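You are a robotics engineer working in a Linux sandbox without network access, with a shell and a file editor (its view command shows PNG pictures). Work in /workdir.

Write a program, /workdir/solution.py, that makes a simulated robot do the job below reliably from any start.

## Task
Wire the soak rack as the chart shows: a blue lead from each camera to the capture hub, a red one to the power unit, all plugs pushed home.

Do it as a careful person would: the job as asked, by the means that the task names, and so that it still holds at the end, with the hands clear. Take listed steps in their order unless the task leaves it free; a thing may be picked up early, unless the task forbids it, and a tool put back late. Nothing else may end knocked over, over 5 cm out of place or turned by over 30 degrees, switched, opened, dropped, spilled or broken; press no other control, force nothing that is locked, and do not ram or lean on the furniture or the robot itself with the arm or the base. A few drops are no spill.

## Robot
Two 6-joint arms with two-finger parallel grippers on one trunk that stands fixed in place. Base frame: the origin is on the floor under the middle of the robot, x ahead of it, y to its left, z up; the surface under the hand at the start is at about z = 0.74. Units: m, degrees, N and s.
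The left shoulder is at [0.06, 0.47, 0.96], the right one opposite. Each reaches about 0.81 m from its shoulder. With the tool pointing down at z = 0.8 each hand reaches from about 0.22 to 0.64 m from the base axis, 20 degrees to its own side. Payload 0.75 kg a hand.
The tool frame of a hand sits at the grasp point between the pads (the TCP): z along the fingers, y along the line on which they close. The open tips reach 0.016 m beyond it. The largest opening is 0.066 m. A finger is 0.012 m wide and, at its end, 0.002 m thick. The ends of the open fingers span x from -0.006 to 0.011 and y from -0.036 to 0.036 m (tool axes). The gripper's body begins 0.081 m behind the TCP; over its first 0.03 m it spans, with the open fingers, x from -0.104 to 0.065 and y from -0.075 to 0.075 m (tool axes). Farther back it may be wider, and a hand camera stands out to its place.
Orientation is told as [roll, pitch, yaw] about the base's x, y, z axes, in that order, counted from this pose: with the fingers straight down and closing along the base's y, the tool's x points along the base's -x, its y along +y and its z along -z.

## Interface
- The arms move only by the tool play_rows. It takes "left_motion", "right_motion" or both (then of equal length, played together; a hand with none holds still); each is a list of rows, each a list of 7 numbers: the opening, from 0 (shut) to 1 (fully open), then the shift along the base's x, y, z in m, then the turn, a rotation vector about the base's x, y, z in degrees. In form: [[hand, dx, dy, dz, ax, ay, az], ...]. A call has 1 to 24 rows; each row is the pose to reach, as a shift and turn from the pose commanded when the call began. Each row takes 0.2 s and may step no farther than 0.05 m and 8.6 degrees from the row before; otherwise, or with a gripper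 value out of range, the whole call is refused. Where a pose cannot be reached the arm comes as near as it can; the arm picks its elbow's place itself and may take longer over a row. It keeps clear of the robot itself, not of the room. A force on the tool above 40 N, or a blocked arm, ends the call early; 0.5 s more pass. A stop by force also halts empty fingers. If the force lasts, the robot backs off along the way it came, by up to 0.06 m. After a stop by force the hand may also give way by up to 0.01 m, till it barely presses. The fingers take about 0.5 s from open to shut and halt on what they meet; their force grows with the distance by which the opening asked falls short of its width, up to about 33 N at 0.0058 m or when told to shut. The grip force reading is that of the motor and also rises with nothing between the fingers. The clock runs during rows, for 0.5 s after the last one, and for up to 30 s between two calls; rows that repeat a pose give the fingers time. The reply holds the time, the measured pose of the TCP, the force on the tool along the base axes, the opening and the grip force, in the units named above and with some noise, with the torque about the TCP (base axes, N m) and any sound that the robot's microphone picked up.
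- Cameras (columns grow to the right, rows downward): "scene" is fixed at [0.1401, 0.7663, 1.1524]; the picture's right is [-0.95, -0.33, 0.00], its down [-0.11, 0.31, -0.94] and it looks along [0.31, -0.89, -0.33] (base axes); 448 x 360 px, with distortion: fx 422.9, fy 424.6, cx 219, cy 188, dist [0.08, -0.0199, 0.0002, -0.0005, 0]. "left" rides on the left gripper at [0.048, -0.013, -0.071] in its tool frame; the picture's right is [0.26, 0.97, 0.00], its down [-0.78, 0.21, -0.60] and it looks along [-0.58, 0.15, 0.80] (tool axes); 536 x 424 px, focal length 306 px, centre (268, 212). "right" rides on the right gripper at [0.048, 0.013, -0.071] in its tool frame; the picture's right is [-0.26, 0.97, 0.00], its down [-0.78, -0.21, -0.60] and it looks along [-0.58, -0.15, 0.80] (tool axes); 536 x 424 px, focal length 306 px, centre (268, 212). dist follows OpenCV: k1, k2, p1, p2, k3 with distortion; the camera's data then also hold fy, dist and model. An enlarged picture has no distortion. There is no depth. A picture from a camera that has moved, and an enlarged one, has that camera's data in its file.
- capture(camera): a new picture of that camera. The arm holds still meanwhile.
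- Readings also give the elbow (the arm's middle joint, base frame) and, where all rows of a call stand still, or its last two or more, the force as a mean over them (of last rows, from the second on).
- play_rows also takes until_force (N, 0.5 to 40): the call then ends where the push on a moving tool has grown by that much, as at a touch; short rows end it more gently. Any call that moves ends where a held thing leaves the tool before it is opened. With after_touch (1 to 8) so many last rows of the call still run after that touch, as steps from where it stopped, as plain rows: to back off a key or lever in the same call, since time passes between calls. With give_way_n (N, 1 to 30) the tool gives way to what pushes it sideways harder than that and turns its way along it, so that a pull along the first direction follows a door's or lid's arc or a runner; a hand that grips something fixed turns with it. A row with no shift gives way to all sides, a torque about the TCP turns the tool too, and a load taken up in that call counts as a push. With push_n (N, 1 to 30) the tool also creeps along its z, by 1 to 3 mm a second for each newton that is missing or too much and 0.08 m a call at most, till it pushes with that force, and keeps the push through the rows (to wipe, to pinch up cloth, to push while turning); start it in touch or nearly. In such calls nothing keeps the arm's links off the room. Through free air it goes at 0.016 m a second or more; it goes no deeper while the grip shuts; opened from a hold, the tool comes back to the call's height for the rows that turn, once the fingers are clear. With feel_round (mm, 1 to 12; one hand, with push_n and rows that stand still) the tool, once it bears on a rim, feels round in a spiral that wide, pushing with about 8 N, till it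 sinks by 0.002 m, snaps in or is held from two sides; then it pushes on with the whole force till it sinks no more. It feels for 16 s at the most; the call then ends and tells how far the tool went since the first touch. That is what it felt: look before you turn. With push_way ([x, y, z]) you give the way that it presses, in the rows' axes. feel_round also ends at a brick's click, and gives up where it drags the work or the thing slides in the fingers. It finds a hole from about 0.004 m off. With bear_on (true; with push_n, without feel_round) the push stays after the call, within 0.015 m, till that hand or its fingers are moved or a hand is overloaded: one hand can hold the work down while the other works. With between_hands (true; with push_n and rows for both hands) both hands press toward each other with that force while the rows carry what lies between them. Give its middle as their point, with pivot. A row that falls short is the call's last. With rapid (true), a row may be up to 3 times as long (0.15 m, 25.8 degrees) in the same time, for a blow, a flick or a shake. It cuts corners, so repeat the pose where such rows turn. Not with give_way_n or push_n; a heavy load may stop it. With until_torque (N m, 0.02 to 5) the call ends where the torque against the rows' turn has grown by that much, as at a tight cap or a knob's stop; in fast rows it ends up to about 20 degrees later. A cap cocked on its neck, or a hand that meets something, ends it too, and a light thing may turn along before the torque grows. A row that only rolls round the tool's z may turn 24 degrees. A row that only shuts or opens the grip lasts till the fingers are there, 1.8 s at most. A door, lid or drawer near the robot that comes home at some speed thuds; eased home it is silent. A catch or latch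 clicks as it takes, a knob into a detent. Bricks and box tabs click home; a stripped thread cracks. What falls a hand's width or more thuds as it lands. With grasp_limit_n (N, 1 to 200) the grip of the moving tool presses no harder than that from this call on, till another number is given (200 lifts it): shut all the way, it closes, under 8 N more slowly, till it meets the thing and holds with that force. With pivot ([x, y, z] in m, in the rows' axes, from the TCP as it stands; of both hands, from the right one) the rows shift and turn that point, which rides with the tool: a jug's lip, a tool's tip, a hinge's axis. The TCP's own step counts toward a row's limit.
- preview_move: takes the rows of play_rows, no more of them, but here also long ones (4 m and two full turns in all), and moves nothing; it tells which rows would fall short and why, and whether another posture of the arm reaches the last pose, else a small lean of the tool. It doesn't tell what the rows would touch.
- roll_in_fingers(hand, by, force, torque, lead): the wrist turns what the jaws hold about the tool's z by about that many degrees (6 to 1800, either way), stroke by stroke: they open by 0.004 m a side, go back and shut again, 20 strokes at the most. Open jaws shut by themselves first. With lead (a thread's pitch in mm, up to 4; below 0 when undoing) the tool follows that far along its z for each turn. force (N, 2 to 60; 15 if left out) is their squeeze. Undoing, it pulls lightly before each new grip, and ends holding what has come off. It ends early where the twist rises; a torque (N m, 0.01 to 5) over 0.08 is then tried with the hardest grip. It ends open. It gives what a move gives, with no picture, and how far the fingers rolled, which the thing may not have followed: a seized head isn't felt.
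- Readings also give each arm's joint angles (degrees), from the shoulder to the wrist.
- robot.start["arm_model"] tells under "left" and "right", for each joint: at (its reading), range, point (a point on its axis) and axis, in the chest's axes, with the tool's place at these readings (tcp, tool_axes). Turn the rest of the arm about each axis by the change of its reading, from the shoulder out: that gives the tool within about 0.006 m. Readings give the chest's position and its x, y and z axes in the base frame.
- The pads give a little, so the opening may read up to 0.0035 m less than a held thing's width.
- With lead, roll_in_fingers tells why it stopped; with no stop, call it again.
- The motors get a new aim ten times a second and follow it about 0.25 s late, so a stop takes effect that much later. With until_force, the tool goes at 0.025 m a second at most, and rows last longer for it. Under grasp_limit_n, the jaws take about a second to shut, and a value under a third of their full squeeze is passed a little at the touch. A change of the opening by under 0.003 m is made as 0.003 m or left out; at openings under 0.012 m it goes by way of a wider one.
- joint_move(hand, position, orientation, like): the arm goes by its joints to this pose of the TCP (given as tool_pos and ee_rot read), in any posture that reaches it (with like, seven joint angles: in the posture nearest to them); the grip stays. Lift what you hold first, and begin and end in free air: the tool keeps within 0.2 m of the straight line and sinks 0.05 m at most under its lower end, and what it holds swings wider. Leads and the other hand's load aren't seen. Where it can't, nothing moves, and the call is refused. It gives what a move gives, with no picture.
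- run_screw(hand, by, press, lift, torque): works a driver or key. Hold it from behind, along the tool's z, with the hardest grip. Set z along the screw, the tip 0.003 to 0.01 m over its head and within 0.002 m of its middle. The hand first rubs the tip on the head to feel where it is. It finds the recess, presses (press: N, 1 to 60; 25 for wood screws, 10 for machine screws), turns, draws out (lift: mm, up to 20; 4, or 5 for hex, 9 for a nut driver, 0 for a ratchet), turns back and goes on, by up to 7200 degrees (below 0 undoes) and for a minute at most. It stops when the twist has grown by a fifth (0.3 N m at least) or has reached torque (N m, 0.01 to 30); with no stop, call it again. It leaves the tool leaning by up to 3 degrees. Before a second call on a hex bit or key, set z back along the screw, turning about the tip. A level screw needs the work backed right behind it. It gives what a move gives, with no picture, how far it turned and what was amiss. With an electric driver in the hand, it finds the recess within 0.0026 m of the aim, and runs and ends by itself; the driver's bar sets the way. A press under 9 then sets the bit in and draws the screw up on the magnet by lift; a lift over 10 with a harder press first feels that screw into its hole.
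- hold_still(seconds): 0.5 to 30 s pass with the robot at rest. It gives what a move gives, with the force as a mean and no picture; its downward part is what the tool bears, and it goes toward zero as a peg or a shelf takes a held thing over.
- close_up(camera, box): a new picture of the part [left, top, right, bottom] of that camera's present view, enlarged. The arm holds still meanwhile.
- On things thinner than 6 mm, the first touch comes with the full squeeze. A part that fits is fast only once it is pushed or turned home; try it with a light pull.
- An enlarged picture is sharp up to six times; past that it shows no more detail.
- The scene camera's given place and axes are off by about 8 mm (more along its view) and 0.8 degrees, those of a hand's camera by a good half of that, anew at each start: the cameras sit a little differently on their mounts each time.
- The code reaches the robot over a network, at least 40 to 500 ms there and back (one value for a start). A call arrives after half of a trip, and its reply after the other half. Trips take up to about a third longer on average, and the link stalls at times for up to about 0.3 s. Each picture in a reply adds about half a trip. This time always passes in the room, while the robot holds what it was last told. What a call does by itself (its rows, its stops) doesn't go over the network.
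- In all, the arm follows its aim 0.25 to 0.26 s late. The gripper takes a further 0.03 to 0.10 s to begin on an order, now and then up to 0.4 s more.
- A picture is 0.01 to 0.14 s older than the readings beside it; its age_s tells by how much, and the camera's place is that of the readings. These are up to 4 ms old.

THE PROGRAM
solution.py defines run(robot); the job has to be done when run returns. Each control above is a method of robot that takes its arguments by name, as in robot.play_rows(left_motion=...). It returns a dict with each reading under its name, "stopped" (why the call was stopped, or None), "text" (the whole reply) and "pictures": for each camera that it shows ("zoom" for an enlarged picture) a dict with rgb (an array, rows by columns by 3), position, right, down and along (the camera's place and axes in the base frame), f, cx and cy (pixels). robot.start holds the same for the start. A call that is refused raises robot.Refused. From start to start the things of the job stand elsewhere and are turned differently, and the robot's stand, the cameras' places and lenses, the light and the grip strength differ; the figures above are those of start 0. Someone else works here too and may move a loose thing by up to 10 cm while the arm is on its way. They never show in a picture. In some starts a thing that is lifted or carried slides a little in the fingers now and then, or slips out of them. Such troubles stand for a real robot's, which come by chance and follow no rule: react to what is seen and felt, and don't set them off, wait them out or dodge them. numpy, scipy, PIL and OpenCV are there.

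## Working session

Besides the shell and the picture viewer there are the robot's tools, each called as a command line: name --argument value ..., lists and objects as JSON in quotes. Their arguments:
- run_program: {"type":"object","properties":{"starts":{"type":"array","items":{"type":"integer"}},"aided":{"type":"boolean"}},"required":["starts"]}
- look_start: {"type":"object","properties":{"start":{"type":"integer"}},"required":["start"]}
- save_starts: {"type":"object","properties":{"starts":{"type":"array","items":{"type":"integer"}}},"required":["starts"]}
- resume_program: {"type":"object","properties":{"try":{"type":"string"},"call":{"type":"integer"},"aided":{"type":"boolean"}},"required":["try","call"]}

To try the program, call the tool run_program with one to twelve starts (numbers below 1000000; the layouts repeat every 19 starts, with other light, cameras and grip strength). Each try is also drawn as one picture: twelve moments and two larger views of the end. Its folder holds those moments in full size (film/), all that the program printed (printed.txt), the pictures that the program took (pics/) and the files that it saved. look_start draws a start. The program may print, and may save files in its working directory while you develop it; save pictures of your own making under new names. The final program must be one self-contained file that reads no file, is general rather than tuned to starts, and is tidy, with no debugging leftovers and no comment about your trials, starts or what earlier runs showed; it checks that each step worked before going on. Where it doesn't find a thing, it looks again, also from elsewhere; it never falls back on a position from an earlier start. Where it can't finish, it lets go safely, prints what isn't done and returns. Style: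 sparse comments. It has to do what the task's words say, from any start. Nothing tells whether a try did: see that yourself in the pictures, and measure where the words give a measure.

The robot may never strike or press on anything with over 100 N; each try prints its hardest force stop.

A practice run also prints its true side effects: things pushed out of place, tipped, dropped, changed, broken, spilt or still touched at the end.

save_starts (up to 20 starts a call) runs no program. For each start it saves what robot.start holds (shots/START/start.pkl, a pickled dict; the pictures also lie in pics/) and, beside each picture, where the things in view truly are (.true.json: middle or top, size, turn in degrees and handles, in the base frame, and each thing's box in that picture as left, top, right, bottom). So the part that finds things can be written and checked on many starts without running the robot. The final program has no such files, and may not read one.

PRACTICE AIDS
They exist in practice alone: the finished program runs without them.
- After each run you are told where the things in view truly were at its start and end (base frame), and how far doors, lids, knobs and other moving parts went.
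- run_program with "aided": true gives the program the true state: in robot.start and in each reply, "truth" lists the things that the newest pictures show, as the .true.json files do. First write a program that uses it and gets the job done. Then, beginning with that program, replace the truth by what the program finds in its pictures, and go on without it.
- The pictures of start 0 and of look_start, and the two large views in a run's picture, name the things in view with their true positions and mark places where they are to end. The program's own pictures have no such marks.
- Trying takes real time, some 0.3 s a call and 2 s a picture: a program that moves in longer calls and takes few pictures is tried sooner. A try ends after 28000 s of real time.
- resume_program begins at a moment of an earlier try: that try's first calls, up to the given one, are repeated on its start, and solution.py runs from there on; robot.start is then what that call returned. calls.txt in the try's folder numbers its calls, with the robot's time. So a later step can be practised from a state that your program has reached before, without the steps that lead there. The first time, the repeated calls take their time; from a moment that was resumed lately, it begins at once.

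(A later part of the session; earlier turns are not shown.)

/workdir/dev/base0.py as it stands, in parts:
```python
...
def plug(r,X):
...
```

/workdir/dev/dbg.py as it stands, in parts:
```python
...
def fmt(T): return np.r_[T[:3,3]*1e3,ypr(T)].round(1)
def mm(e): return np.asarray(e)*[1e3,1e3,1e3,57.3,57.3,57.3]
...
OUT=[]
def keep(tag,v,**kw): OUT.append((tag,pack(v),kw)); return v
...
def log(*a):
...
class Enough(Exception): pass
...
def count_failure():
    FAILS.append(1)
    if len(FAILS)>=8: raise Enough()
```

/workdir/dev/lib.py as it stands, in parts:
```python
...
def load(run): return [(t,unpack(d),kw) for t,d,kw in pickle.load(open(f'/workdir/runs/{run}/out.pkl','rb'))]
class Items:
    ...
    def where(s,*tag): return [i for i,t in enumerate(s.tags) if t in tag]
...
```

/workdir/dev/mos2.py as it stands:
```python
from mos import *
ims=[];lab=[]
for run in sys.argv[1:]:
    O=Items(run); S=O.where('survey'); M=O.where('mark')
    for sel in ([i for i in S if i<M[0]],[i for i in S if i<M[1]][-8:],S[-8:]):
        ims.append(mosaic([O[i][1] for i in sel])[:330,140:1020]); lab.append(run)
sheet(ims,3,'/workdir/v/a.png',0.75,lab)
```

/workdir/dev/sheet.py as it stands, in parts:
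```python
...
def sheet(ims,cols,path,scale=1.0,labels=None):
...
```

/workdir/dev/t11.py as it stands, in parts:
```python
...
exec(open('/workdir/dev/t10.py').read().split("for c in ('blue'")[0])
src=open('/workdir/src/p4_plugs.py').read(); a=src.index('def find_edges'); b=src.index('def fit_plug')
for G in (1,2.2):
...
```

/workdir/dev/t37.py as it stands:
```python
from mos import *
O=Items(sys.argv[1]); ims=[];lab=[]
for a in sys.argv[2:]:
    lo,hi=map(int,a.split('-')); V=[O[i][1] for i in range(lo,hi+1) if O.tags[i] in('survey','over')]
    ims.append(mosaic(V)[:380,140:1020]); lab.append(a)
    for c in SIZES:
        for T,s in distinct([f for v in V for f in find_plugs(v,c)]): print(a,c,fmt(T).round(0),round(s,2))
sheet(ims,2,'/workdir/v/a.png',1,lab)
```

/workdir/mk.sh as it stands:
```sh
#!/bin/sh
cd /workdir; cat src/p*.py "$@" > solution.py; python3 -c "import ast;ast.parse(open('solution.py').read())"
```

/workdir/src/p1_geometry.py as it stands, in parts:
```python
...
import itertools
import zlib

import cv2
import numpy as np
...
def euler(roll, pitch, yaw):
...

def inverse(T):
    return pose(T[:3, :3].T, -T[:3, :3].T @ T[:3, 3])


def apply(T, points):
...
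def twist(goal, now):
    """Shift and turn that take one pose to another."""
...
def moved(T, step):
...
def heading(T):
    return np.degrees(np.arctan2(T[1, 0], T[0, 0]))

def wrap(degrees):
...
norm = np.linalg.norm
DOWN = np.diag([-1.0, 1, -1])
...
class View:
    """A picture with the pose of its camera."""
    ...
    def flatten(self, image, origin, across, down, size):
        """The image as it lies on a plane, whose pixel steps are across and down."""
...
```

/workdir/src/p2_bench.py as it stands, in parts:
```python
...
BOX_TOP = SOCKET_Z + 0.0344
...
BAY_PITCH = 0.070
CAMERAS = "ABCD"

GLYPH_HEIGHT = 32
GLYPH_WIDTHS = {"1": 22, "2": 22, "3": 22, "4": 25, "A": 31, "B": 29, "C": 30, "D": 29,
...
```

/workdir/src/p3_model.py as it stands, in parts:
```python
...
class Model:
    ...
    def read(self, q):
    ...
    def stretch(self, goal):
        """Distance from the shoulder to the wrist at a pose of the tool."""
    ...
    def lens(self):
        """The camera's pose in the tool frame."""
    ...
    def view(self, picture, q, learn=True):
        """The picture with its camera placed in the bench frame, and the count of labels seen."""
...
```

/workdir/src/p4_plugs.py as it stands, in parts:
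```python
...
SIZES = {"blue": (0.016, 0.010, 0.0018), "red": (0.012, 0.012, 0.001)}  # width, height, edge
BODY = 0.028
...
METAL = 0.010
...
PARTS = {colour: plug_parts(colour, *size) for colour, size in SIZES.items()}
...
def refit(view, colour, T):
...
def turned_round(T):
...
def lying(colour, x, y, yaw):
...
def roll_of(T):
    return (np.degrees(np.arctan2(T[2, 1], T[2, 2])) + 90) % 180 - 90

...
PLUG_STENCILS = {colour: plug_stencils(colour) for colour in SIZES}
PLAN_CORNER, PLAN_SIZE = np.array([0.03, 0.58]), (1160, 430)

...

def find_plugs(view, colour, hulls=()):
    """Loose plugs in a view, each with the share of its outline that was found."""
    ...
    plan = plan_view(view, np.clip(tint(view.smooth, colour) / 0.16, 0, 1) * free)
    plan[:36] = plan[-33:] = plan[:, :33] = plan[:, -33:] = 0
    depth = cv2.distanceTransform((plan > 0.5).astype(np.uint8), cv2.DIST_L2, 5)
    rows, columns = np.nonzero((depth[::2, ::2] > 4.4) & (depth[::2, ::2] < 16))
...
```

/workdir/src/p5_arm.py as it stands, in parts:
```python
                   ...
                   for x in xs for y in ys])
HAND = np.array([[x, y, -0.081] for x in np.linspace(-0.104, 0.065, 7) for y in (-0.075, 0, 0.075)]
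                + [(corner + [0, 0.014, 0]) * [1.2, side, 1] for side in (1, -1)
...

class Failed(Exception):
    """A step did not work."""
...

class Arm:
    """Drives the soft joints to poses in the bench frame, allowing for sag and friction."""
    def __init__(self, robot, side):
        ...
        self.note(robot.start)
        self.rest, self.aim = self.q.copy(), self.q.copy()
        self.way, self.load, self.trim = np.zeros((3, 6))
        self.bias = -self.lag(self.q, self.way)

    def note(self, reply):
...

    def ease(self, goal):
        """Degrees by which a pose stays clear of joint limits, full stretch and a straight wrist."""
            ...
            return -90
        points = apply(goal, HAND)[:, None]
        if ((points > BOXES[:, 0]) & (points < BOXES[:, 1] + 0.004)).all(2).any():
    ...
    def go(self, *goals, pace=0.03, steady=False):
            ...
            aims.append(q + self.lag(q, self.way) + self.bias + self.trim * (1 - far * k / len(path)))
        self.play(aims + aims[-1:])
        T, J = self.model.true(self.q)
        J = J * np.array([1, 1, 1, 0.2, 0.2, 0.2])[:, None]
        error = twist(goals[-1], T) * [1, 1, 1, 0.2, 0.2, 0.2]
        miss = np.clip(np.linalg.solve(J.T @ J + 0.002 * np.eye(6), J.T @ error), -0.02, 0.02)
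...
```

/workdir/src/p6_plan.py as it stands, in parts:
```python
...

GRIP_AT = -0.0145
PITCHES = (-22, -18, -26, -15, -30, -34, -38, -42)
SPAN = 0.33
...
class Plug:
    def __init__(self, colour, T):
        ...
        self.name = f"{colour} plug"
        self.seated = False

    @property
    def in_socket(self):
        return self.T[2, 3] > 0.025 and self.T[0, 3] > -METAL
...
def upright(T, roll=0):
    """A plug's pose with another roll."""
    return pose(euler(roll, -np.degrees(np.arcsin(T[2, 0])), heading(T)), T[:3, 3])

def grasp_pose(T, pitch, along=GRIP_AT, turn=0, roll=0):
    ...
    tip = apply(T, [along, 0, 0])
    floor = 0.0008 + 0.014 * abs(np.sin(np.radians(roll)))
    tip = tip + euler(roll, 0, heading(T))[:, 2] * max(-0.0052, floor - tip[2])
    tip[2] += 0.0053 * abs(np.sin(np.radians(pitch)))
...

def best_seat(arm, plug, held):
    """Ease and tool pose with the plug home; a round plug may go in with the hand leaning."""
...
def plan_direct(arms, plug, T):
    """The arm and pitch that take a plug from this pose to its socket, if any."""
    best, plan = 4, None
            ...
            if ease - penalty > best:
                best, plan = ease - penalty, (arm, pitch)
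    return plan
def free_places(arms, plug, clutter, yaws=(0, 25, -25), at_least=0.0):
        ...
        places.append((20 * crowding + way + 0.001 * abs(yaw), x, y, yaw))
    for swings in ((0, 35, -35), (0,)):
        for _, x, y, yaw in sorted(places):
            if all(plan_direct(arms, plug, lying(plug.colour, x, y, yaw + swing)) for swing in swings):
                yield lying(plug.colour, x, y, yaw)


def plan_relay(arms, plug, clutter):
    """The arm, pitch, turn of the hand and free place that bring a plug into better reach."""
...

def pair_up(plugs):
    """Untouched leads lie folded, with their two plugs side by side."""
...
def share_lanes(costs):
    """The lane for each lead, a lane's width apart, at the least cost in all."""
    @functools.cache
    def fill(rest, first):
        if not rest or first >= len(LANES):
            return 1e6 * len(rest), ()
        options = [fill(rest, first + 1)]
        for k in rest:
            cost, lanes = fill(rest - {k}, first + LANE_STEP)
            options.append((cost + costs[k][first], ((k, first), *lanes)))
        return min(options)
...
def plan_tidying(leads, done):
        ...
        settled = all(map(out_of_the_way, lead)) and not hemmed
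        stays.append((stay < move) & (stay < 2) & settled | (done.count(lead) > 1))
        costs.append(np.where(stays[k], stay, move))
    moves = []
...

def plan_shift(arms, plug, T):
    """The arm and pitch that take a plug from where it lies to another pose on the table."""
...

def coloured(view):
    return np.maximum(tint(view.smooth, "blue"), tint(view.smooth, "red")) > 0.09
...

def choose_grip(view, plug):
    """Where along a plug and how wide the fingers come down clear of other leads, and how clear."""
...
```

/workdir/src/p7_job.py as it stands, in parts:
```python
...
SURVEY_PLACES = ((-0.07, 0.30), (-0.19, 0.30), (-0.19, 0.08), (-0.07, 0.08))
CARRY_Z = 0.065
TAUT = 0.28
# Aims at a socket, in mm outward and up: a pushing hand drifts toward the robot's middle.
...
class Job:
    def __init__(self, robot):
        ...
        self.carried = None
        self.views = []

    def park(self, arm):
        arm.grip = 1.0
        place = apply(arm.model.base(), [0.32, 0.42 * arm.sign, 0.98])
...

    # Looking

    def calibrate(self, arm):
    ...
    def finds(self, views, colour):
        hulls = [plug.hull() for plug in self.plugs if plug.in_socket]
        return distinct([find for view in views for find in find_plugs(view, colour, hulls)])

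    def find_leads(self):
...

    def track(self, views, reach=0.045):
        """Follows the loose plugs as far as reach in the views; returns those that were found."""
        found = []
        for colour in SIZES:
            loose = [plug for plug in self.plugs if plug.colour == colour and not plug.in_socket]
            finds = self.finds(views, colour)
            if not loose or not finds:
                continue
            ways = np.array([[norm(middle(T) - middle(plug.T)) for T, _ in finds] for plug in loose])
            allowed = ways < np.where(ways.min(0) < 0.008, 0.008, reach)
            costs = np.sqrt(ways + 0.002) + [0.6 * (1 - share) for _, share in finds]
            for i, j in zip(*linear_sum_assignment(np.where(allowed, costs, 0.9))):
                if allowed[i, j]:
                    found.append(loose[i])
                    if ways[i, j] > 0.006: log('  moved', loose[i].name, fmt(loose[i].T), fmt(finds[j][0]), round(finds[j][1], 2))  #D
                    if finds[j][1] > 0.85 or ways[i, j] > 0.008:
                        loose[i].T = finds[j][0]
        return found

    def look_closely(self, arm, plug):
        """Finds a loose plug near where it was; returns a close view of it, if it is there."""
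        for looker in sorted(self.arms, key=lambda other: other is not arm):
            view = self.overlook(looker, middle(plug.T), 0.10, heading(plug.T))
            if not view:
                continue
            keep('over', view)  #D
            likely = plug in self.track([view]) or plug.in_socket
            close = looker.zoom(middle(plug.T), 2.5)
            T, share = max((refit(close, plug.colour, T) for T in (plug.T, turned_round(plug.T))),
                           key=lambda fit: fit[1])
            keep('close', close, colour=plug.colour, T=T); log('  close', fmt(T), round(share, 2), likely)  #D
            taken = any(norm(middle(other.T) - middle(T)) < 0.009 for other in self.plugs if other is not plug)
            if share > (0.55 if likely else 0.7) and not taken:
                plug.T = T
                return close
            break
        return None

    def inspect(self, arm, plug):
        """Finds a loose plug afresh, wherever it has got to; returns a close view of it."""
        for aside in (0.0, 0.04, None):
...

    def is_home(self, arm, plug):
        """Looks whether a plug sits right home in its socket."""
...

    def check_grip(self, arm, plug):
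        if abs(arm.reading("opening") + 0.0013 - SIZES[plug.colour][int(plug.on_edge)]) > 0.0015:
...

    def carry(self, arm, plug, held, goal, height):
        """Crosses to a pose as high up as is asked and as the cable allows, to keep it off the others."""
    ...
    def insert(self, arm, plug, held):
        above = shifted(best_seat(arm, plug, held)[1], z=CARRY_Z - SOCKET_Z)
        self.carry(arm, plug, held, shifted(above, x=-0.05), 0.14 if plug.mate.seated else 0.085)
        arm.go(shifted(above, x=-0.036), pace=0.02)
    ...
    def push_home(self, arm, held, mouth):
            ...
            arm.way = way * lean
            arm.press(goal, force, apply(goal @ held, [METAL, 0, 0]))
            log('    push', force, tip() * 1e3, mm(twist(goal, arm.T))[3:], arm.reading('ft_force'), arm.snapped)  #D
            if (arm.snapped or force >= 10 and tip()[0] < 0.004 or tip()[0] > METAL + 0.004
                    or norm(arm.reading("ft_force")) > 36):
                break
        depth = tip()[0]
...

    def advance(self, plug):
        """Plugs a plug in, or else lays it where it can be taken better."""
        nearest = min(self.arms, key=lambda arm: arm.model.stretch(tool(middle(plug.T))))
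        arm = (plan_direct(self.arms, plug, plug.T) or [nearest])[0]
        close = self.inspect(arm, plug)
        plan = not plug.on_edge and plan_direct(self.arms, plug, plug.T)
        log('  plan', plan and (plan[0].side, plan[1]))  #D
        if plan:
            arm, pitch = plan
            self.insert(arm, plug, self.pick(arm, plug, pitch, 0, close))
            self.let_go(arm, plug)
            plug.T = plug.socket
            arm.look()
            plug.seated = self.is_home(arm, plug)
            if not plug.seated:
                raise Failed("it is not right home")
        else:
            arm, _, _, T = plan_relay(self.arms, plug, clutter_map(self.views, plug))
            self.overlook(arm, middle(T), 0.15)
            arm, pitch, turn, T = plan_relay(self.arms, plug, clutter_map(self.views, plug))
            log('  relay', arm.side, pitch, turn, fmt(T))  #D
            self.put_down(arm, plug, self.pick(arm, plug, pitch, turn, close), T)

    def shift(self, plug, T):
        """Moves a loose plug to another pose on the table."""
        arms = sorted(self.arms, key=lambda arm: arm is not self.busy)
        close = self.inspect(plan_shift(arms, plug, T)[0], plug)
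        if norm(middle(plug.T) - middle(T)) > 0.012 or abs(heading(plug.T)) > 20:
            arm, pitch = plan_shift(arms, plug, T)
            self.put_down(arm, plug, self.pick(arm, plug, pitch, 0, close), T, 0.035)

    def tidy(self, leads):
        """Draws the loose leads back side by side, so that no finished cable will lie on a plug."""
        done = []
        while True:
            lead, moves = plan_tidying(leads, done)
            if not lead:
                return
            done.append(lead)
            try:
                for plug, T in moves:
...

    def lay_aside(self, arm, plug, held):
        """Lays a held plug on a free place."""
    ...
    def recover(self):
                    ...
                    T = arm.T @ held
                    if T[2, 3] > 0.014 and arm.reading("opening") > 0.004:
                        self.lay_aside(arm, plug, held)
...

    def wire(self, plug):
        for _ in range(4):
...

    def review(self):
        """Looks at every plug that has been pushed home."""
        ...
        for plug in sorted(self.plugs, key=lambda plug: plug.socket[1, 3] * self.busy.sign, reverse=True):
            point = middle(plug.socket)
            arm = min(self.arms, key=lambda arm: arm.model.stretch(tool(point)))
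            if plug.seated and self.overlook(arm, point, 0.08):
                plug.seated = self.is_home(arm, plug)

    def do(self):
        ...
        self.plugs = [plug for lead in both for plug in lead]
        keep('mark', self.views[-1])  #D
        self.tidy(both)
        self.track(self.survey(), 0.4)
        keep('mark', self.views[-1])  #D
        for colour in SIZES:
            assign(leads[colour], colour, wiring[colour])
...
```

```bash
cd /workdir; cp -r src src_016; python3 - <<'E'
import re
def sub(f,a,b,n=1):
    s=open(f).read(); assert s.count(a)>=1,(f,a); assert n==0 or s.count(a)==n,(f,a,s.count(a)); open(f,'w').write(s.replace(a,b))
p1,p2,p4,p5,p6,p7=[f'src/{n}.py' for n in('p1_geometry','p2_bench','p4_plugs','p5_arm','p6_plan','p7_job')]
sub(p1,'import zlib\n','import zlib\nfrom typing import NamedTuple\n')
sub(p2,'CAMERAS = "ABCD"\n','CAMERAS = "ABCD"\nBOXES = np.array([[[0, -0.32, 0], [0.09, 0.32, BOX_TOP]], [[0.015, -0.135, 0], [0.09, 0.135, 0.112]]])\n')
# plan
sub(p4,'PLAN_CORNER, PLAN_SIZE = np.array([0.03, 0.58]), (1160, 430)','PLAN_CORNER, PLAN_SIZE = np.array([0.15, 0.58]), (1160, 550)')
sub(p4,'''def find_plugs(view''','''def behind_boxes(view):
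    """Outline in the plan of the part of the table that the boxes cover or hide."""
    eye = view.T[:3, 3]
    corners = np.array(list(itertools.product((-0.003, 0.15), (-0.323, 0.323), (0.005, BOX_TOP + 0.002))))
    cast = eye + (corners - eye) * (eye[2] - 0.005) / np.maximum(eye[2] - corners[:, 2:], 0.02)
    return cv2.convexHull(((PLAN_CORNER - cast[:, :2]) * 1000)[:, ::-1].astype(np.int32))


def find_plugs(view''')
sub(p4,'''    plan[:36] = plan[-33:] = plan[:, :33] = plan[:, -33:] = 0
''','''    cv2.fillConvexPoly(plan, behind_boxes(view), 0)
    plan[:33] = plan[-33:] = plan[:, :33] = plan[:, -33:] = 0
''')
# arm
s=open(p5).read()
a=s.index('HAND = np.array'); b=s.index('class Failed')
s=s[:a]+'''PALM = np.array([[x, y, -0.081] for x in np.linspace(-0.104, 0.065, 7) for y in (-0.075, 0, 0.075)])


'''+s[b:]
s=s.replace('''class Arm:''','''@functools.cache
def hand_points(opening):
    """Points on the outside of the gripper, in the tool frame."""
    finger = np.vstack(np.linspace(FINGER[:4], FINGER[4:], 13)) + [0, opening / 2, 0]
    return np.vstack([PALM, finger * [1.2, 1, 1], finger * [1.2, -1, 1]])


class Arm:''')
s=s.replace('''        self.rest, self.aim = self.q.copy(), self.q.copy()
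        self.way, self.load, self.trim = np.zeros((3, 6))
        self.bias = -self.lag(self.q, self.way)
''','''        self.rest, self.bias = self.q.copy(), np.zeros(6)
        self.guess_aim()

    def guess_aim(self):
        """At the start and after a stop, the pose that the robot is told to hold is not known."""
        self.way, self.trim = np.zeros((2, 6))
        self.aim = self.q + self.lag(self.q, self.way) + self.bias
        self.adrift = True

    def anchor(self):
        """Makes the aim the robot's commanded pose, which rows can only shift."""
        T = self.model.read(self.aim)[0]
        try:
            self.note(self.robot.joint_move(hand=self.side, position=T[:3, 3].tolist(),
                                            orientation=angles(T[:3, :3] @ DOWN).tolist(),
                                            like=list(self.reading("joint angles"))))
            self.adrift = bool(self.reply["stopped"])
            log('      anchor', self.side, np.degrees(self.q - self.aim), self.reply['stopped'])  #D
        except self.robot.Refused as why:
            log('      anchor refused', why)  #D
            pass
''')
s=s.replace('''    def ease(self, goal):''','''    def ease(self, goal, opening=0.028):''')
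s=s.replace('apply(goal, HAND)[:, None]','apply(goal, hand_points(opening))[:, None]')
s=s.replace('''                self.aim = self.q.copy()
                self.way, self.load, self.trim = np.zeros((3, 6))
''','''                self.guess_aim()
''')
s=s.replace('''        self.play(aims + aims[-1:])
''','''        self.play(aims + aims[-1:])
        if self.adrift:
            return self.anchor()
''')
open(p5,'w').write(s)
sub(p1,'''def inverse(T):''','''def angles(R):
    """Roll, pitch and yaw."""
    return np.degrees([np.arctan2(R[2, 1], R[2, 2]), -np.arcsin(R[2, 0]), np.arctan2(R[1, 0], R[0, 0])])


def inverse(T):''')
sub(p1,'''    return np.degrees(np.arctan2(T[1, 0], T[0, 0]))''','''    return angles(T)[2]''')
sub(p4,'''(np.degrees(np.arctan2(T[2, 1], T[2, 2])) + 90) % 180 - 90''','''(angles(T)[0] + 90) % 180 - 90''')
sub(p6,'''euler(roll, -np.degrees(np.arcsin(T[2, 0])), heading(T))''','''euler(roll, *angles(T)[1:])''')
sub(p1,'-np.arcsin(R[2, 0])','-np.arcsin(np.clip(R[2, 0], -1, 1))')
sub(p1,'''    return np.degrees([np.arctan2(R[2, 1], R[2, 2]), -np.arcsin(np.clip(R[2, 0], -1, 1)), np.arctan2(R[1, 0], R[0, 0])])''','''    return np.degrees(np.arctan2([R[2, 1], -R[2, 0], R[1, 0]], [R[2, 2], np.hypot(*R[:2, 0]), R[0, 0]]))''')
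# planning
sub(p6,'GRIP_AT = -0.0145\n','GRIP_AT, NECK_AT = -0.0145, -0.037\n')
sub(p6,'''        self.seated = False

''','''        self.seated = False
        self.fumbles = 0

''')
sub(p6,'''    floor = 0.0008 + 0.014 * abs(np.sin(np.radians(roll)))
''','''    tilt = abs(np.sin(np.radians(roll)))
    floor = 0.0008 + 0.014 * tilt if along > -BODY else 0.005 * tilt
''')
sub(p6,'''def best_seat(''','''class Hold(NamedTuple):
    """A way to take a plug: which arm, how the hand stands to it, and by its body or its neck."""
    arm: Arm
    pitch: float
    turn: float = 0
    lean: float = 0
    by_neck: bool = False

    def pose(self, T):
        return grasp_pose(T, self.pitch, NECK_AT if self.by_neck else GRIP_AT, self.turn, self.lean)

    def ease(self, T):
        return self.arm.ease(self.pose(T), 0.006 if self.by_neck else 0.028)

    def fouls(self, T, plugs):
        """Whether the fingers would touch another plug that is in its socket."""
        openings = (0.006, 0.012) if self.by_neck else (0.012, 0.028)
        points = apply(self.pose(T), np.vstack([hand_points(opening) for opening in openings]))
        apart = [(points - plug.T[:3, 3]).T for plug in plugs if plug.in_socket and plug.T is not T]
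        return any(((x > -0.04) & (np.abs(y) < 0.01) & (z < 0.008)).any() for x, y, z in apart)


def list_holds(arms, plug, plugs, by_neck, turn=0):
    """The ways to take a plug off the table, the plainest first."""
    if abs(wrap(heading(plug.T) + turn)) > 165:
        return []
    leans = (0, 15, -15, 30, -30) if by_neck else (0,)
    pitches = (0, 12) if by_neck and turn else (-20, -10, -30, 0, -40, 12)
    holds = [Hold(arm, pitch, turn, lean, by_neck) for lean in leans for pitch in pitches for arm in arms]
    return [hold for hold in holds if hold.ease(plug.T) > 3 and not hold.fouls(plug.T, plugs)]


def best_seat(''')
sub(p6,'''    """The arm and pitch that take a plug from this pose to its socket, if any."""''','''    """The hold that takes a plug from this pose to its socket, if any."""''')
sub(p6,'best, plan = ease - penalty, (arm, pitch)','best, plan = ease - penalty, Hold(arm, pitch)')
sub(p6,'''    for swings in ((0, 35, -35), (0,)):
        for _, x, y, yaw in sorted(places):
            if all(plan_direct(arms, plug, lying(plug.colour, x, y, yaw + swing)) for swing in swings):
''','''    for swing in (35, 0):
        for _, x, y, yaw in sorted(places):
            sprung = np.clip(heading(plug.T), yaw - 1.5 * swing, yaw + 1.5 * swing)
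            if all(plan_direct(arms, plug, lying(plug.colour, x, y, landed))
                   for landed in {sprung, yaw, yaw - swing, yaw + swing}):
''')
s=open(p6).read()
a=s.index('def plan_relay'); b=s.index('def pair_up')
s=s[:a]+'''def plan_relay(arms, plug, plugs, clutter, neck_first):
    """The hold and the free place that bring a plug into better reach."""
    for by_neck, turn in itertools.product((neck_first, not neck_first), (0, 180)):
        holds = list_holds(arms, plug, plugs, by_neck, turn)
        yaws = np.sign(heading(plug.T)) * np.array([30, 70]) if turn else (0, 25, -25)
        for T in free_places(arms, plug, clutter, yaws, 0.03) if holds else ():
            for hold in holds:
                if hold.ease(T) > 4:
                    return hold, T
    raise Failed("it lies out of reach")


'''+s[b:]
a=s.index('def plan_shift'); b=s.index('def coloured')
s=s[:a]+'''def plan_shift(arms, plug, T, neck_first=False):
    """The hold that takes a plug from where it lies to another pose on the table, if any."""
    for by_neck in (neck_first, not neck_first):
        for margin, hold in itertools.product((8, 3), list_holds(arms, plug, [], by_neck)):
            if min(hold.ease(plug.T), hold.ease(T)) > margin:
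                return hold
    return None


'''+s[b:]
a=s.index('def choose_grip')
s=s[:a]+'''def choose_grip(view, plug, by_neck):
    """Where along a plug and how wide the fingers come down clear of other leads, and how clear."""
    own = [apply(plug.T, part * [1.03, 1.1, 1.15] + [0.0005, 0, 0])
           for part in PARTS[plug.colour][:3 if by_neck else 2]]
    foreign = coloured(view) * unhidden(view, own + view.fingers)
    R = euler(0, 0, heading(plug.T))
    origin = plug.T[:3, 3] + R @ [-0.06, -0.04, -0.001]
    flat = view.flatten(foreign, origin, R[:, 1] / 2000, R[:, 0] / 2000, (161, 161))
    clear = cv2.distanceTransform((flat < 0.5).astype(np.uint8), cv2.DIST_L2, 5) / 2000
    x, y = np.mgrid[:161, :161] / 2000 - np.array([0.06, 0.04])[:, None, None]
    if by_neck:
        best, half, places, gaps = NECK_AT, 0.003, NECK_AT - np.arange(9) / 1000, (0.005, 0.0035, 0.0025)
    else:
        best, half = GRIP_AT, SIZES[plug.colour][0] / 2
        places, gaps = -0.012 - np.arange(13) / 1000, (0.007, 0.005, 0.0035)
    options = []
    for along, gap in itertools.product(places, gaps):
        swept = (np.abs(x - along) < 0.0055) & (np.abs(y) > half + 0.001) & (np.abs(y) < half + gap + 0.0025)
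        room = clear[swept].min() - 0.01 * (clear[swept] == 0).mean()
        options.append((min(room, 0.005) - 0.15 * abs(along - best) + 0.3 * gap,
                        along, 2 * (half + gap), room))
    return max(options)[1:]


def needs_neck(view, plug):
    """Whether a plug is so hemmed in that it had better be drawn out by its neck."""
    body, neck = (choose_grip(view, plug, by_neck)[2] for by_neck in (False, True))
    log('  room', round(body * 1e3, 1), round(neck * 1e3, 1), plug.fumbles)  #D
    return (body < min(-0.001, neck)) != plug.fumbles % 2
'''
s=s.replace('''        stays.append((stay < move) & (stay < 2) & settled | (done.count(lead) > 1))
''','''        stays.append((stay < move) & (stay < 2) & settled | (done.count(lead) > 2 - settled))
''')
open(p6,'w').write(s)
E
grep -n "load" src/p5_arm.py
```

```text
79:        shoulder, elbow, wrist = self.model.loads(*self.model.chain(q))
173:        load = J.T @ np.r_[push, np.cross(point - T[:3, 3], push)] / STIFFNESS
174:        aim = q + self.lag(q, self.way) + self.bias + self.trim + load
179:        """Takes all load off the hand where it stands."""
```

```bash
cd /workdir; python3 - <<'E'
f='src/p7_job.py'; s=open(f).read()
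def sub(a,b):
    global s
    assert s.count(a)==1,(a,s.count(a)); s=s.replace(a,b)
def block(a,b,new):
    global s
    i=s.index(a); j=s.index(b,i); s=s[:i]+new+s[j:]
sub('''        self.views = []

''','''        self.views = []
        self.mirages = []  # places where cables only look like a plug

''')
sub('''    # Looking
''','''    def nearest(self, T):
        return min(self.arms, key=lambda arm: arm.model.stretch(tool(middle(T))))

    # Looking
''')
sub('''        return distinct([find for view in views for find in find_plugs(view, colour, hulls)])
''','''        return distinct([(T, share) for view in views for T, share in find_plugs(view, colour, hulls)
                         if share > 0.88 or all(norm(middle(T) - place) > 0.015 for place in self.mirages)])
''')
block('    def track(','    def is_home(','''    def track(self, views, reach=0.045):
        """Follows the loose plugs as far as reach in the views; returns the poses found for them."""
        found = {}
        for colour in SIZES:
            loose = [plug for plug in self.plugs if plug.colour == colour and not plug.in_socket]
            finds = self.finds(views, colour)
            if not loose or not finds:
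                continue
            ways = np.array([[norm(middle(T) - middle(plug.T)) for T, _ in finds] for plug in loose])
            allowed = ways < np.where(ways.min(0) < 0.008, 0.008, reach)
            costs = np.sqrt(ways + 0.002) + [0.6 * (1 - share) for _, share in finds]
            for i, j in zip(*linear_sum_assignment(np.where(allowed, costs, 0.9))):
                if allowed[i, j]:
                    found[loose[i]], share = finds[j]
                    if ways[i, j] > 0.015: log('  moved', loose[i].name, fmt(loose[i].T), fmt(finds[j][0]), round(finds[j][1], 2))  #D
                    if share > 0.85 or ways[i, j] > 0.015:
                        loose[i].T = found[loose[i]]
        return found

    def look_closely(self, arm, plug):
        """Finds a loose plug near where it was; returns a close view of it, if it is there."""
        lookers = sorted(self.arms, key=lambda other: other is not arm)
        if not any(self.overlook(looker, middle(plug.T), 0.10, heading(plug.T)) for looker in lookers):
            return None
        keep('over', self.views[-1])  #D
        seen = self.track(self.views[-1:]).get(plug)
        close = self.busy.zoom(middle(plug.T), 2.5)
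        guesses = [plug.T] if seen is None or seen is plug.T else [seen, plug.T]
        T, share = max((refit(close, plug.colour, T) for T in (*guesses, turned_round(guesses[0]))),
                       key=lambda fit: fit[1])
        keep('close', close, colour=plug.colour, T=T); log('  close', fmt(T), round(share, 2), seen is not None)  #D
        taken = any(norm(middle(other.T) - middle(T)) < 0.009 for other in self.plugs if other is not plug)
        if share > (0.7 if seen is None and not plug.in_socket else 0.55) and not taken:
            plug.T = T
            return close
        if share < 0.45:
            self.mirages.append(middle(plug.T))
        if plug.in_socket:
            plug.T = lying(plug.colour, -0.035, plug.T[1, 3], 0)
        return None

    def inspect(self, arm, plug):
        """Finds a loose plug afresh, wherever it has got to; returns a close view of it."""
        close = self.look_closely(arm, plug)
        for aside in (0.0, 0.04):
            views = [] if close else self.survey(aside)
            for _ in range(4):
                if not close and plug in self.track(views, 0.4):
                    close = self.look_closely(arm, plug)
        if not close:
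            self.mirages = []
            raise Failed("it was not found")
        return close

''')
block('    def check_grip(','    def carry(','''    def check_grip(self, arm, plug, by_neck=False):
        width, slack = (0.0065, 0.0035) if by_neck else (SIZES[plug.colour][int(plug.on_edge)], 0.0015)
        if abs(arm.reading("opening") + 0.0013 - width) > slack:
            raise Failed(f"the fingers closed to {1000 * arm.reading('opening'):.0f} mm")

    def pick(self, plug, hold, close):
        """Takes a plug and draws it back from under any cable; returns its pose in the hand."""
        arm = hold.arm
        along, opening, room = choose_grip(close, plug, hold.by_neck)
        log('  grip', round(along * 1e3), round(opening * 1e3), round(room * 1e3, 1))  #D
        self.call_on(arm)
        grasp = grasp_pose(plug.T, hold.pitch, along, hold.turn, hold.lean)
        arm.grip = opening / FULL_OPENING
        arm.go(shifted(grasp, z=0.08), shifted(grasp, z=0.028))
        arm.look()
        view = arm.zoom(middle(plug.T))
        T, share = refit(view, plug.colour, plug.T)
        keep('hover', view, colour=plug.colour, T=T); log('  hover', fmt(inverse(plug.T) @ T), round(share, 2))  #D
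        plug.fumbles += 1
        if share < 0.5:
            raise Failed("it is no longer where it was")
        plug.T = T
        rolled = plug.colour == "blue" and not hold.by_neck and 12 < abs(roll_of(T)) <= 55
        roll = np.clip(roll_of(T), -30, 30) * rolled
        grasp = grasp_pose(T, hold.pitch, along, hold.turn, hold.lean + roll)
        if room < 0 and not hold.by_neck:  # a fingertip has to stay above a cable
            grasp = shifted(grasp, z=np.clip(0.006 - apply(grasp, FINGERTIP)[2], 0, 0.0025))
        arm.go(shifted(grasp, z=0.014), pace=0.008)
        arm.settle(shifted(grasp, z=0.014), 0.0015, 2)
        arm.go(grasp, pace=0.005)
        arm.settle(grasp, 0.001, 2)
        log('  at', mm(twist(grasp, arm.T)), roll)  #D
        if arm.T[2, 3] > grasp[2, 3] + 0.0035:
            raise Failed("the fingers came down on something")
        held = pose(grasp[:3, :3].T @ upright(T, roll)[:3, :3], (inverse(arm.T) @ T)[:3, 3] * [1, 0, 1])
        self.carried = plug, held
        arm.set_opening(0)
        arm.slacken()
        log('  closed', arm.reading('opening'))  #D
        self.check_grip(arm, plug, hold.by_neck)
        plug.fumbles = 0
        back = -T[:3, 0] * [1, 1, 0] * (0.03 if room < 0.008 or T[0, 3] > -0.05 else 0)
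        rise = [0, 0, 0 if plug.in_socket else 0.004]
        arm.go(moved(grasp, back + rise), moved(grasp, back + [0, 0, 0.028]), pace=0.012)
        if hold.by_neck: keep('neck', arm.look(), colour=plug.colour, T=arm.T @ held)  #D
        return held

''')
sub('''            arm.press(goal, force, apply(goal @ held, [METAL, 0, 0]))
''','''            try:
                arm.press(goal, force, apply(goal @ held, [METAL, 0, 0]))
            except Failed:  # at the robot's force limit the plug is either home or on the rim
                break
''')
block('    def advance(','    def lay_aside(','''    def advance(self, plug):
        """Plugs a plug in, or else lays it where it can be taken better."""
        hold = plan_direct(self.arms, plug, plug.T)
        close = self.inspect(hold.arm if hold else self.nearest(plug.T), plug)
        cramped = not plug.in_socket and needs_neck(close, plug)
        hold = not cramped and not plug.on_edge and plan_direct(self.arms, plug, plug.T)
        log('  plan', hold and (hold.arm.side, hold.pitch))  #D
        if hold and (plug.in_socket or not hold.fouls(plug.T, self.plugs)):
            self.insert(hold.arm, plug, self.pick(plug, hold, close))
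            self.let_go(hold.arm, plug)
            plug.T = plug.socket
            hold.arm.look()
            plug.seated = self.is_home(hold.arm, plug)
            if not plug.seated:
                raise Failed("it is not right home")
            return
        hold, T = plan_relay(self.arms, plug, self.plugs, clutter_map(self.views, plug), cramped)
        self.overlook(hold.arm, middle(T), 0.15)
        hold, T = plan_relay(self.arms, plug, self.plugs, clutter_map(self.views, plug), cramped)
        log('  relay', hold.arm.side, *hold[1:], fmt(T))  #D
        self.put_down(hold.arm, plug, self.pick(plug, hold, close), T, HIGH_Z if plug.mate.seated else CARRY_Z)

    def shift(self, plug, T):
        """Moves a loose plug to another pose on the table."""
        arms = sorted(self.arms, key=lambda arm: arm is not self.busy)
        hold = plan_shift(arms, plug, T)
        close = self.inspect(hold.arm if hold else self.nearest(plug.T), plug)
        if norm(middle(plug.T) - middle(T)) > 0.012 or abs(heading(plug.T)) > 20:
            hold = plan_shift(arms, plug, T, needs_neck(close, plug))
            if not hold:
                raise Failed("it lies out of reach")
            log('  hold', hold.arm.side, *hold[1:])  #D
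            self.put_down(hold.arm, plug, self.pick(plug, hold, close), T, 0.035)

    def tidy(self, leads):
        """Draws the loose leads back side by side, so that no finished cable will lie on a plug."""
        done = []
        while True:
            lead, moves = plan_tidying(leads, done)
            if not lead:
                self.track(self.survey(), 0.4)
                lead, moves = plan_tidying(leads, done)
            if not lead:
                return
            done.append(lead)
            for plug, T in moves:
                log('== tidy', plug.name, fmt(plug.T), fmt(T), 't', self.busy.reply['time'], 'pic', len(OUT))  #D
                self.attempt(self.shift, plug, T)
            view = self.overlook(self.busy, [ROW_X + 0.02, lane_of(lead), 0], 0.15)
            if view: keep('after', view)  #D
            self.track([view] if view else [])

''')
sub('arm.reading("opening") > 0.004:','arm.reading("opening") > 0.002:')
block('    def wire(','    def review(','''    def attempt(self, step, plug, *more):
        try:
            step(plug, *more)
        except Failed as trouble:
            print(f"Trouble with the {plug.name}: {trouble}")
            log('  FAILED', trouble)  #D
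            self.recover()
            count_failure()  #D

    def wire(self, plug):
        for _ in range(6):
            if not plug.seated:
                log('==', plug.name, fmt(plug.T), 't', self.busy.reply['time'], 'pic', len(OUT))  #D
                self.attempt(self.advance, plug)
            if any(arm.popped for arm in self.arms):
                self.review()

''')
sub('''            point = middle(plug.socket)
            arm = min(self.arms, key=lambda arm: arm.model.stretch(tool(point)))
            if plug.seated and self.overlook(arm, point, 0.08):
''','''            arm = self.nearest(plug.socket)
            if plug.seated and self.overlook(arm, middle(plug.socket), 0.08):
''')
sub('''        self.track(self.survey(), 0.4)
        keep('mark', self.views[-1])  #D
''','''        keep('mark', self.views[-1])  #D
''')
sub('CARRY_Z = 0.065\n','CARRY_Z, HIGH_Z = 0.065, 0.14\n')
sub('0.14 if plug.mate.seated else 0.085','HIGH_Z if plug.mate.seated else 0.085')
open(f,'w').write(s)
E
sed -i 's/len(FAILS)>=8/len(FAILS)>=12/' dev/dbg.py; sed -i 's/\[:330,140:1020\]/[90:450,140:1020]/' dev/mos2.py; sed -i 's/\[:380,140:1020\]/[90:500,140:1020]/' dev/t37.py
cd dev; python3 t37.py 016_start7 0-7 | head -24; python3 t37.py 016_start3 109-116 | grep -c .; python3 t37.py 016_start7 0-7 >/dev/null
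```

```text
0-7 blue [-81.  65.   5.   0.   0.  -2.] 1.0
0-7 blue [-46. 157.   5.   0.   0.  -7.] 1.0
0-7 blue [-34. 254.   5.   0.   0.  -9.] 1.0
0-7 blue [-142.  367.    5.    2.    0.   34.] 1.0
0-7 blue [-116.  325.    5.   -2.    0.   35.] 1.0
0-7 blue [-51. 110.   5.   0.   1.  -6.] 1.0
0-7 blue [-41. 207.   5.  -0.   1.  -9.] 1.0
0-7 blue [ -33. -543.    5.    1.   -0.  -96.] 0.68
0-7 red [  41. -369.    6.    0.    1.  -28.] 1.0
0-7 red [  19. -412.    6.    0.    0.  -29.] 1.0
0-7 red [ -90. -269.    6.   -0.    0.  -19.] 1.0
0-7 red [ -80. -131.    6.   -0.    0.   -5.] 1.0
0-7 red [-70. -16.   6.  -0.   1.  19.] 1.0
0-7 red [ -90. -180.    6.    0.    0.  -17.] 1.0
0-7 red [-54. -62.   6.  -0.   1.  14.] 1.0
0-7 red [ -75. -224.    5.   -0.    1.  -19.] 1.0
23
```

View /workdir/v/a.png

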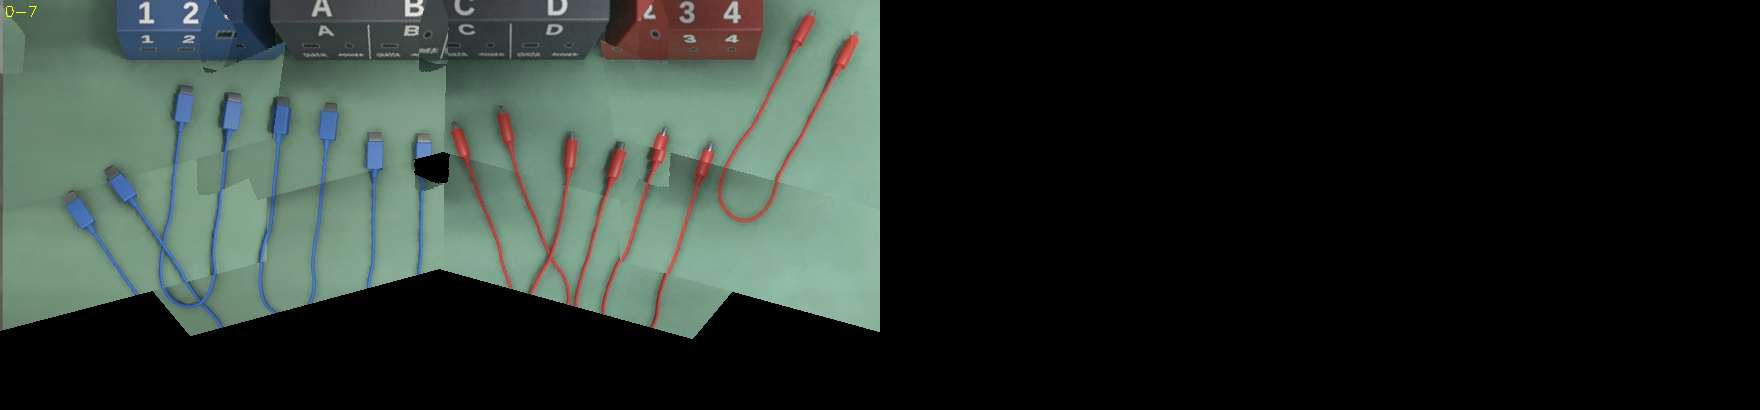

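```bash
cd /workdir/dev; cat > t39.py <<'E'
from lib import *
class R: pass
def arms_for(by):
    r=R(); r.start=pickle.load(open('/workdir/shots/0/start.pkl','rb')); A=[Arm(r,s) for s in('left','right')]
    for a in A: a.model.bench=pose(None,[-0.53,-by,-0.74])
    return A
def view_for(arm,point,distance,yaw=0):
    for turn, pitch in itertools.product((np.clip(yaw, -40, 40), -25 * arm.sign), range(6, -45, -6)):
        goal = tool(point, pitch, turn) @ pose(None, [0, 0, -distance])
        if arm.ease(goal) > 5:
            v=View(dict(rgb=np.zeros((424,536,3),np.uint8),f=306,cx=268,cy=212),goal@arm.model.lens()); f=FINGER+[0,.033,0]
            v.fingers=[apply(goal,f*[1,s,1]) for s in(1,-1)]; return v
def cover(A,places):
    c=np.zeros(PLAN_SIZE[::-1],np.uint8); n=0
    for arm in A:
        for x,y in places:
            v=view_for(arm,[x,y*arm.sign,0],0.19)
            if v is None: n+=1; continue
            m=(plan_view(v,unhidden(v,v.fingers))>0.99).astype(np.uint8)
            c+=cv2.erode(m,cv2.getStructuringElement(cv2.MORPH_ELLIPSE,(45,45)))
    return c,n
if __name__=='__main__':
    ims=[];lab=[]
    for places in eval(sys.argv[1]):
        for by in(-0.107,0,0.095):
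            c,n=cover(arms_for(by),places); im=np.dstack([np.minimum(c,3)*80]*3).astype(np.uint8); im[c==0]=(200,0,0)
            cv2.rectangle(im,(130,100),(1030,430),(0,255,0),2); ims.append(im); lab.append(f'{by} miss {n}')
    sheet(ims,3,'/workdir/v/a.png',0.5,lab)
E
python3 t39.py "[SURVEY_PLACES,((-0.07,0.30),(-0.19,0.30),(-0.19,0.08),(-0.07,0.14),(-0.07,0.0)),((-0.06,0.32),(-0.20,0.32),(-0.22,0.14),(-0.07,0.14),(-0.12,0.0)),((-0.06,0.34),(-0.20,0.30),(-0.20,0.10),(-0.08,0.16),(-0.10,0.02))]"
```

```text
(no output)
```

View /workdir/v/a.png

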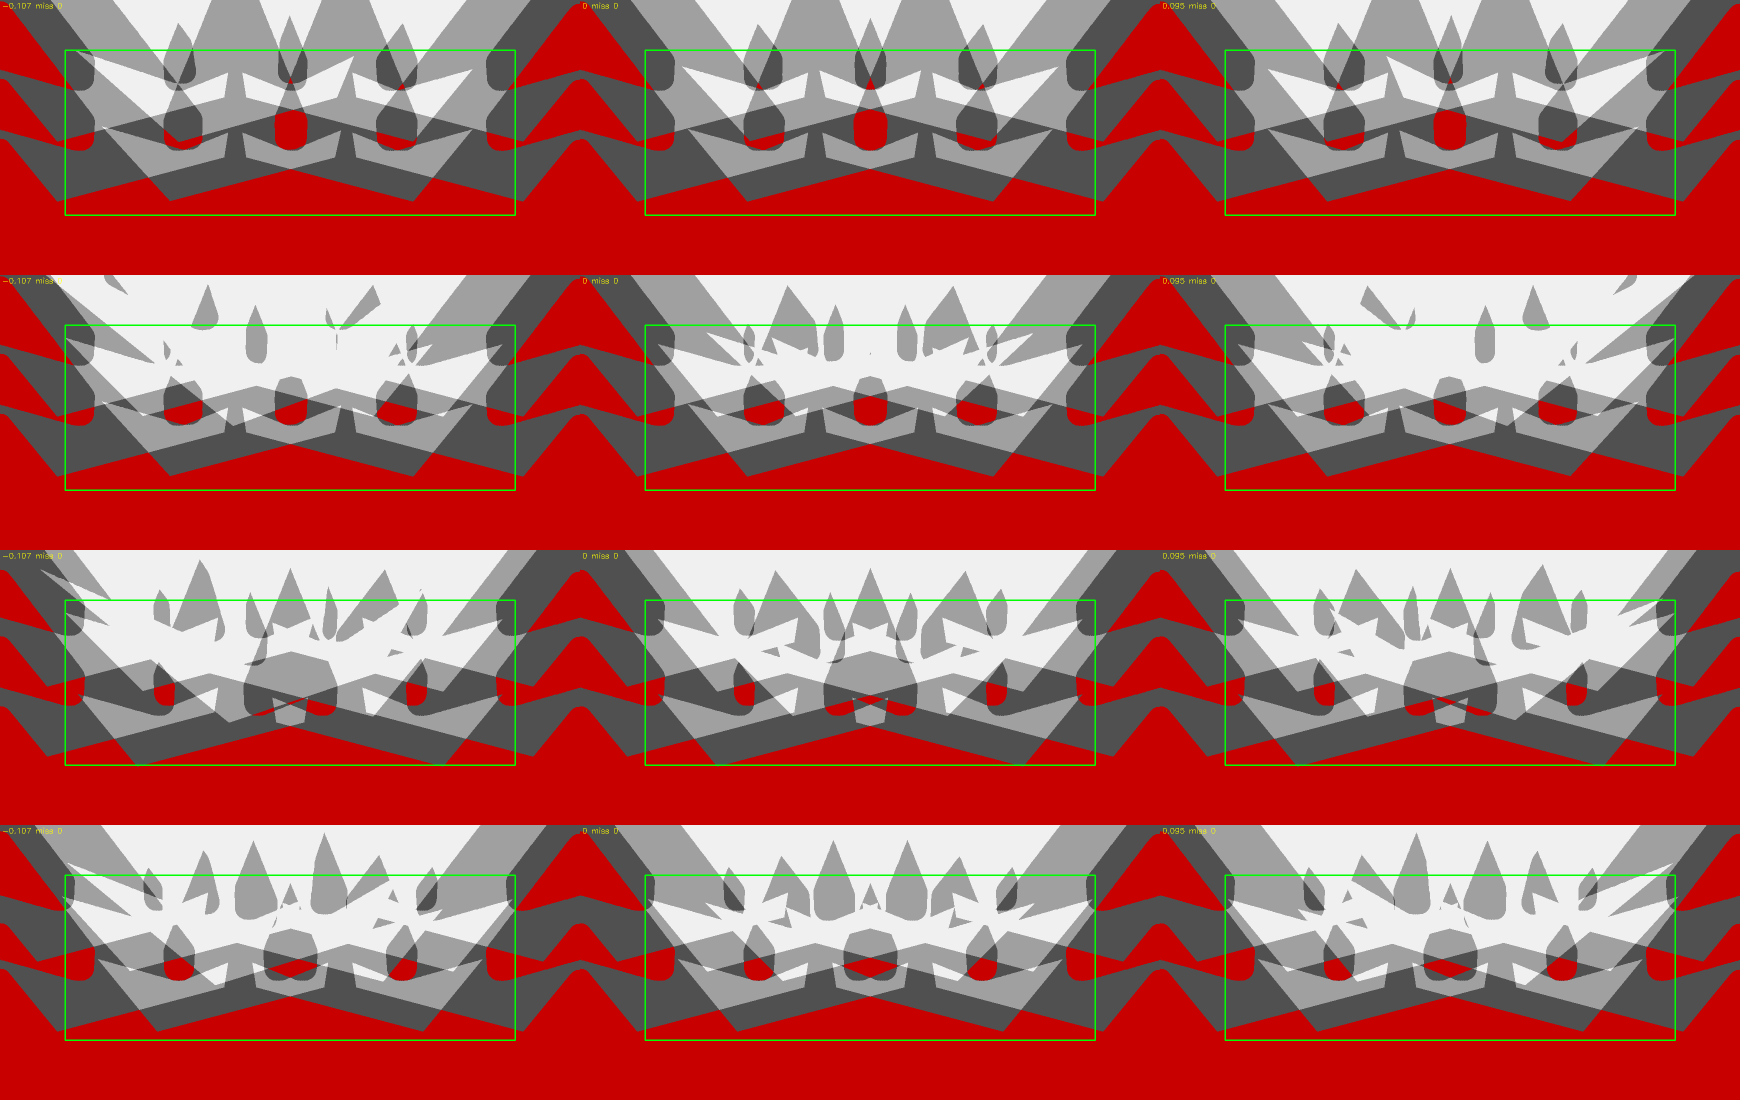

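```bash
cd /workdir/dev; python3 t39.py "[((-0.08,0.34),(-0.21,0.32),(-0.21,0.19),(-0.21,0.06),(-0.08,0.12)),((-0.09,0.34),(-0.22,0.32),(-0.22,0.19),(-0.22,0.06),(-0.09,0.14)),((-0.09,0.36),(-0.22,0.30),(-0.22,0.17),(-0.22,0.04),(-0.09,0.13))]"
```

```text
(no output)
```

View /workdir/v/a.png

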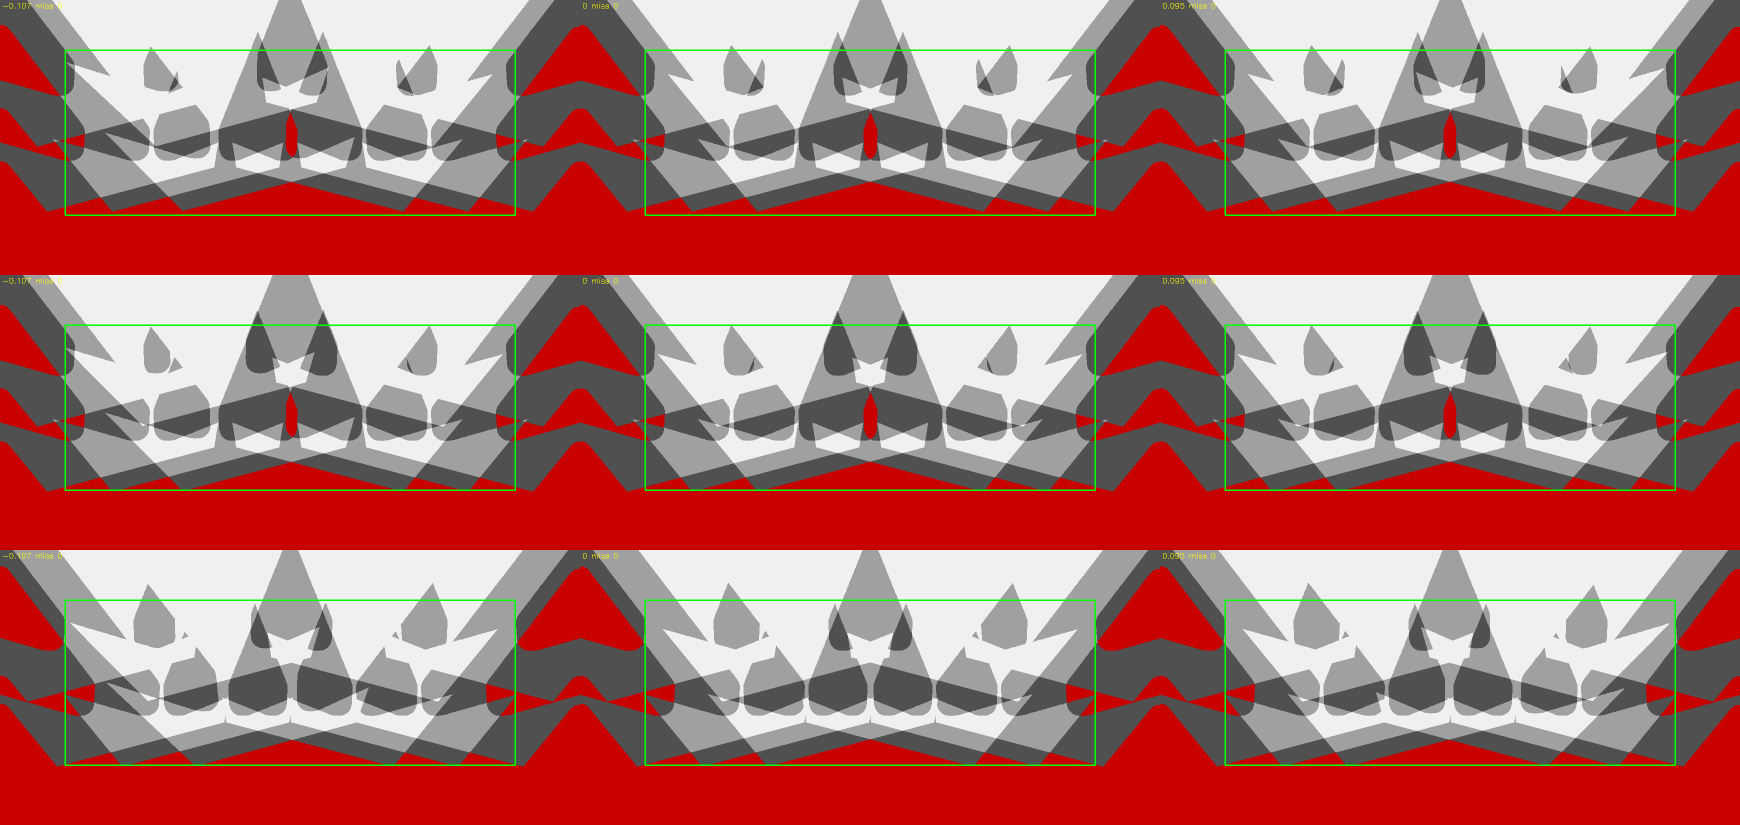

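```bash
cd /workdir; sed -i 's/^SURVEY_PLACES = .*/SURVEY_PLACES = ((-0.09, 0.36), (-0.20, 0.42), (-0.22, 0.30), (-0.22, 0.17), (-0.22, 0.04), (-0.09, 0.13))/' src/p7_job.py; sed -i 's/\[-8:\]/[-12:]/g' dev/mos2.py
cat > dev/exp2.py <<'E'

COUNT=[0]
def needs_neck(view,plug):
    COUNT[0]+=1
    if COUNT[0]>10: raise Enough()
    return True
_lh=list_holds
def list_holds(arms,plug,plugs,by_neck,turn=0):
    want=(0,0,0,30,-15,0,0,0,-30,15,0,0)[COUNT[0]]
    return sorted(_lh(arms,plug,plugs,by_neck,turn),key=lambda h:h.lean!=want)
E
./mk.sh dev/dbg.py dev/exp2.py
```

```text
(no output)
```

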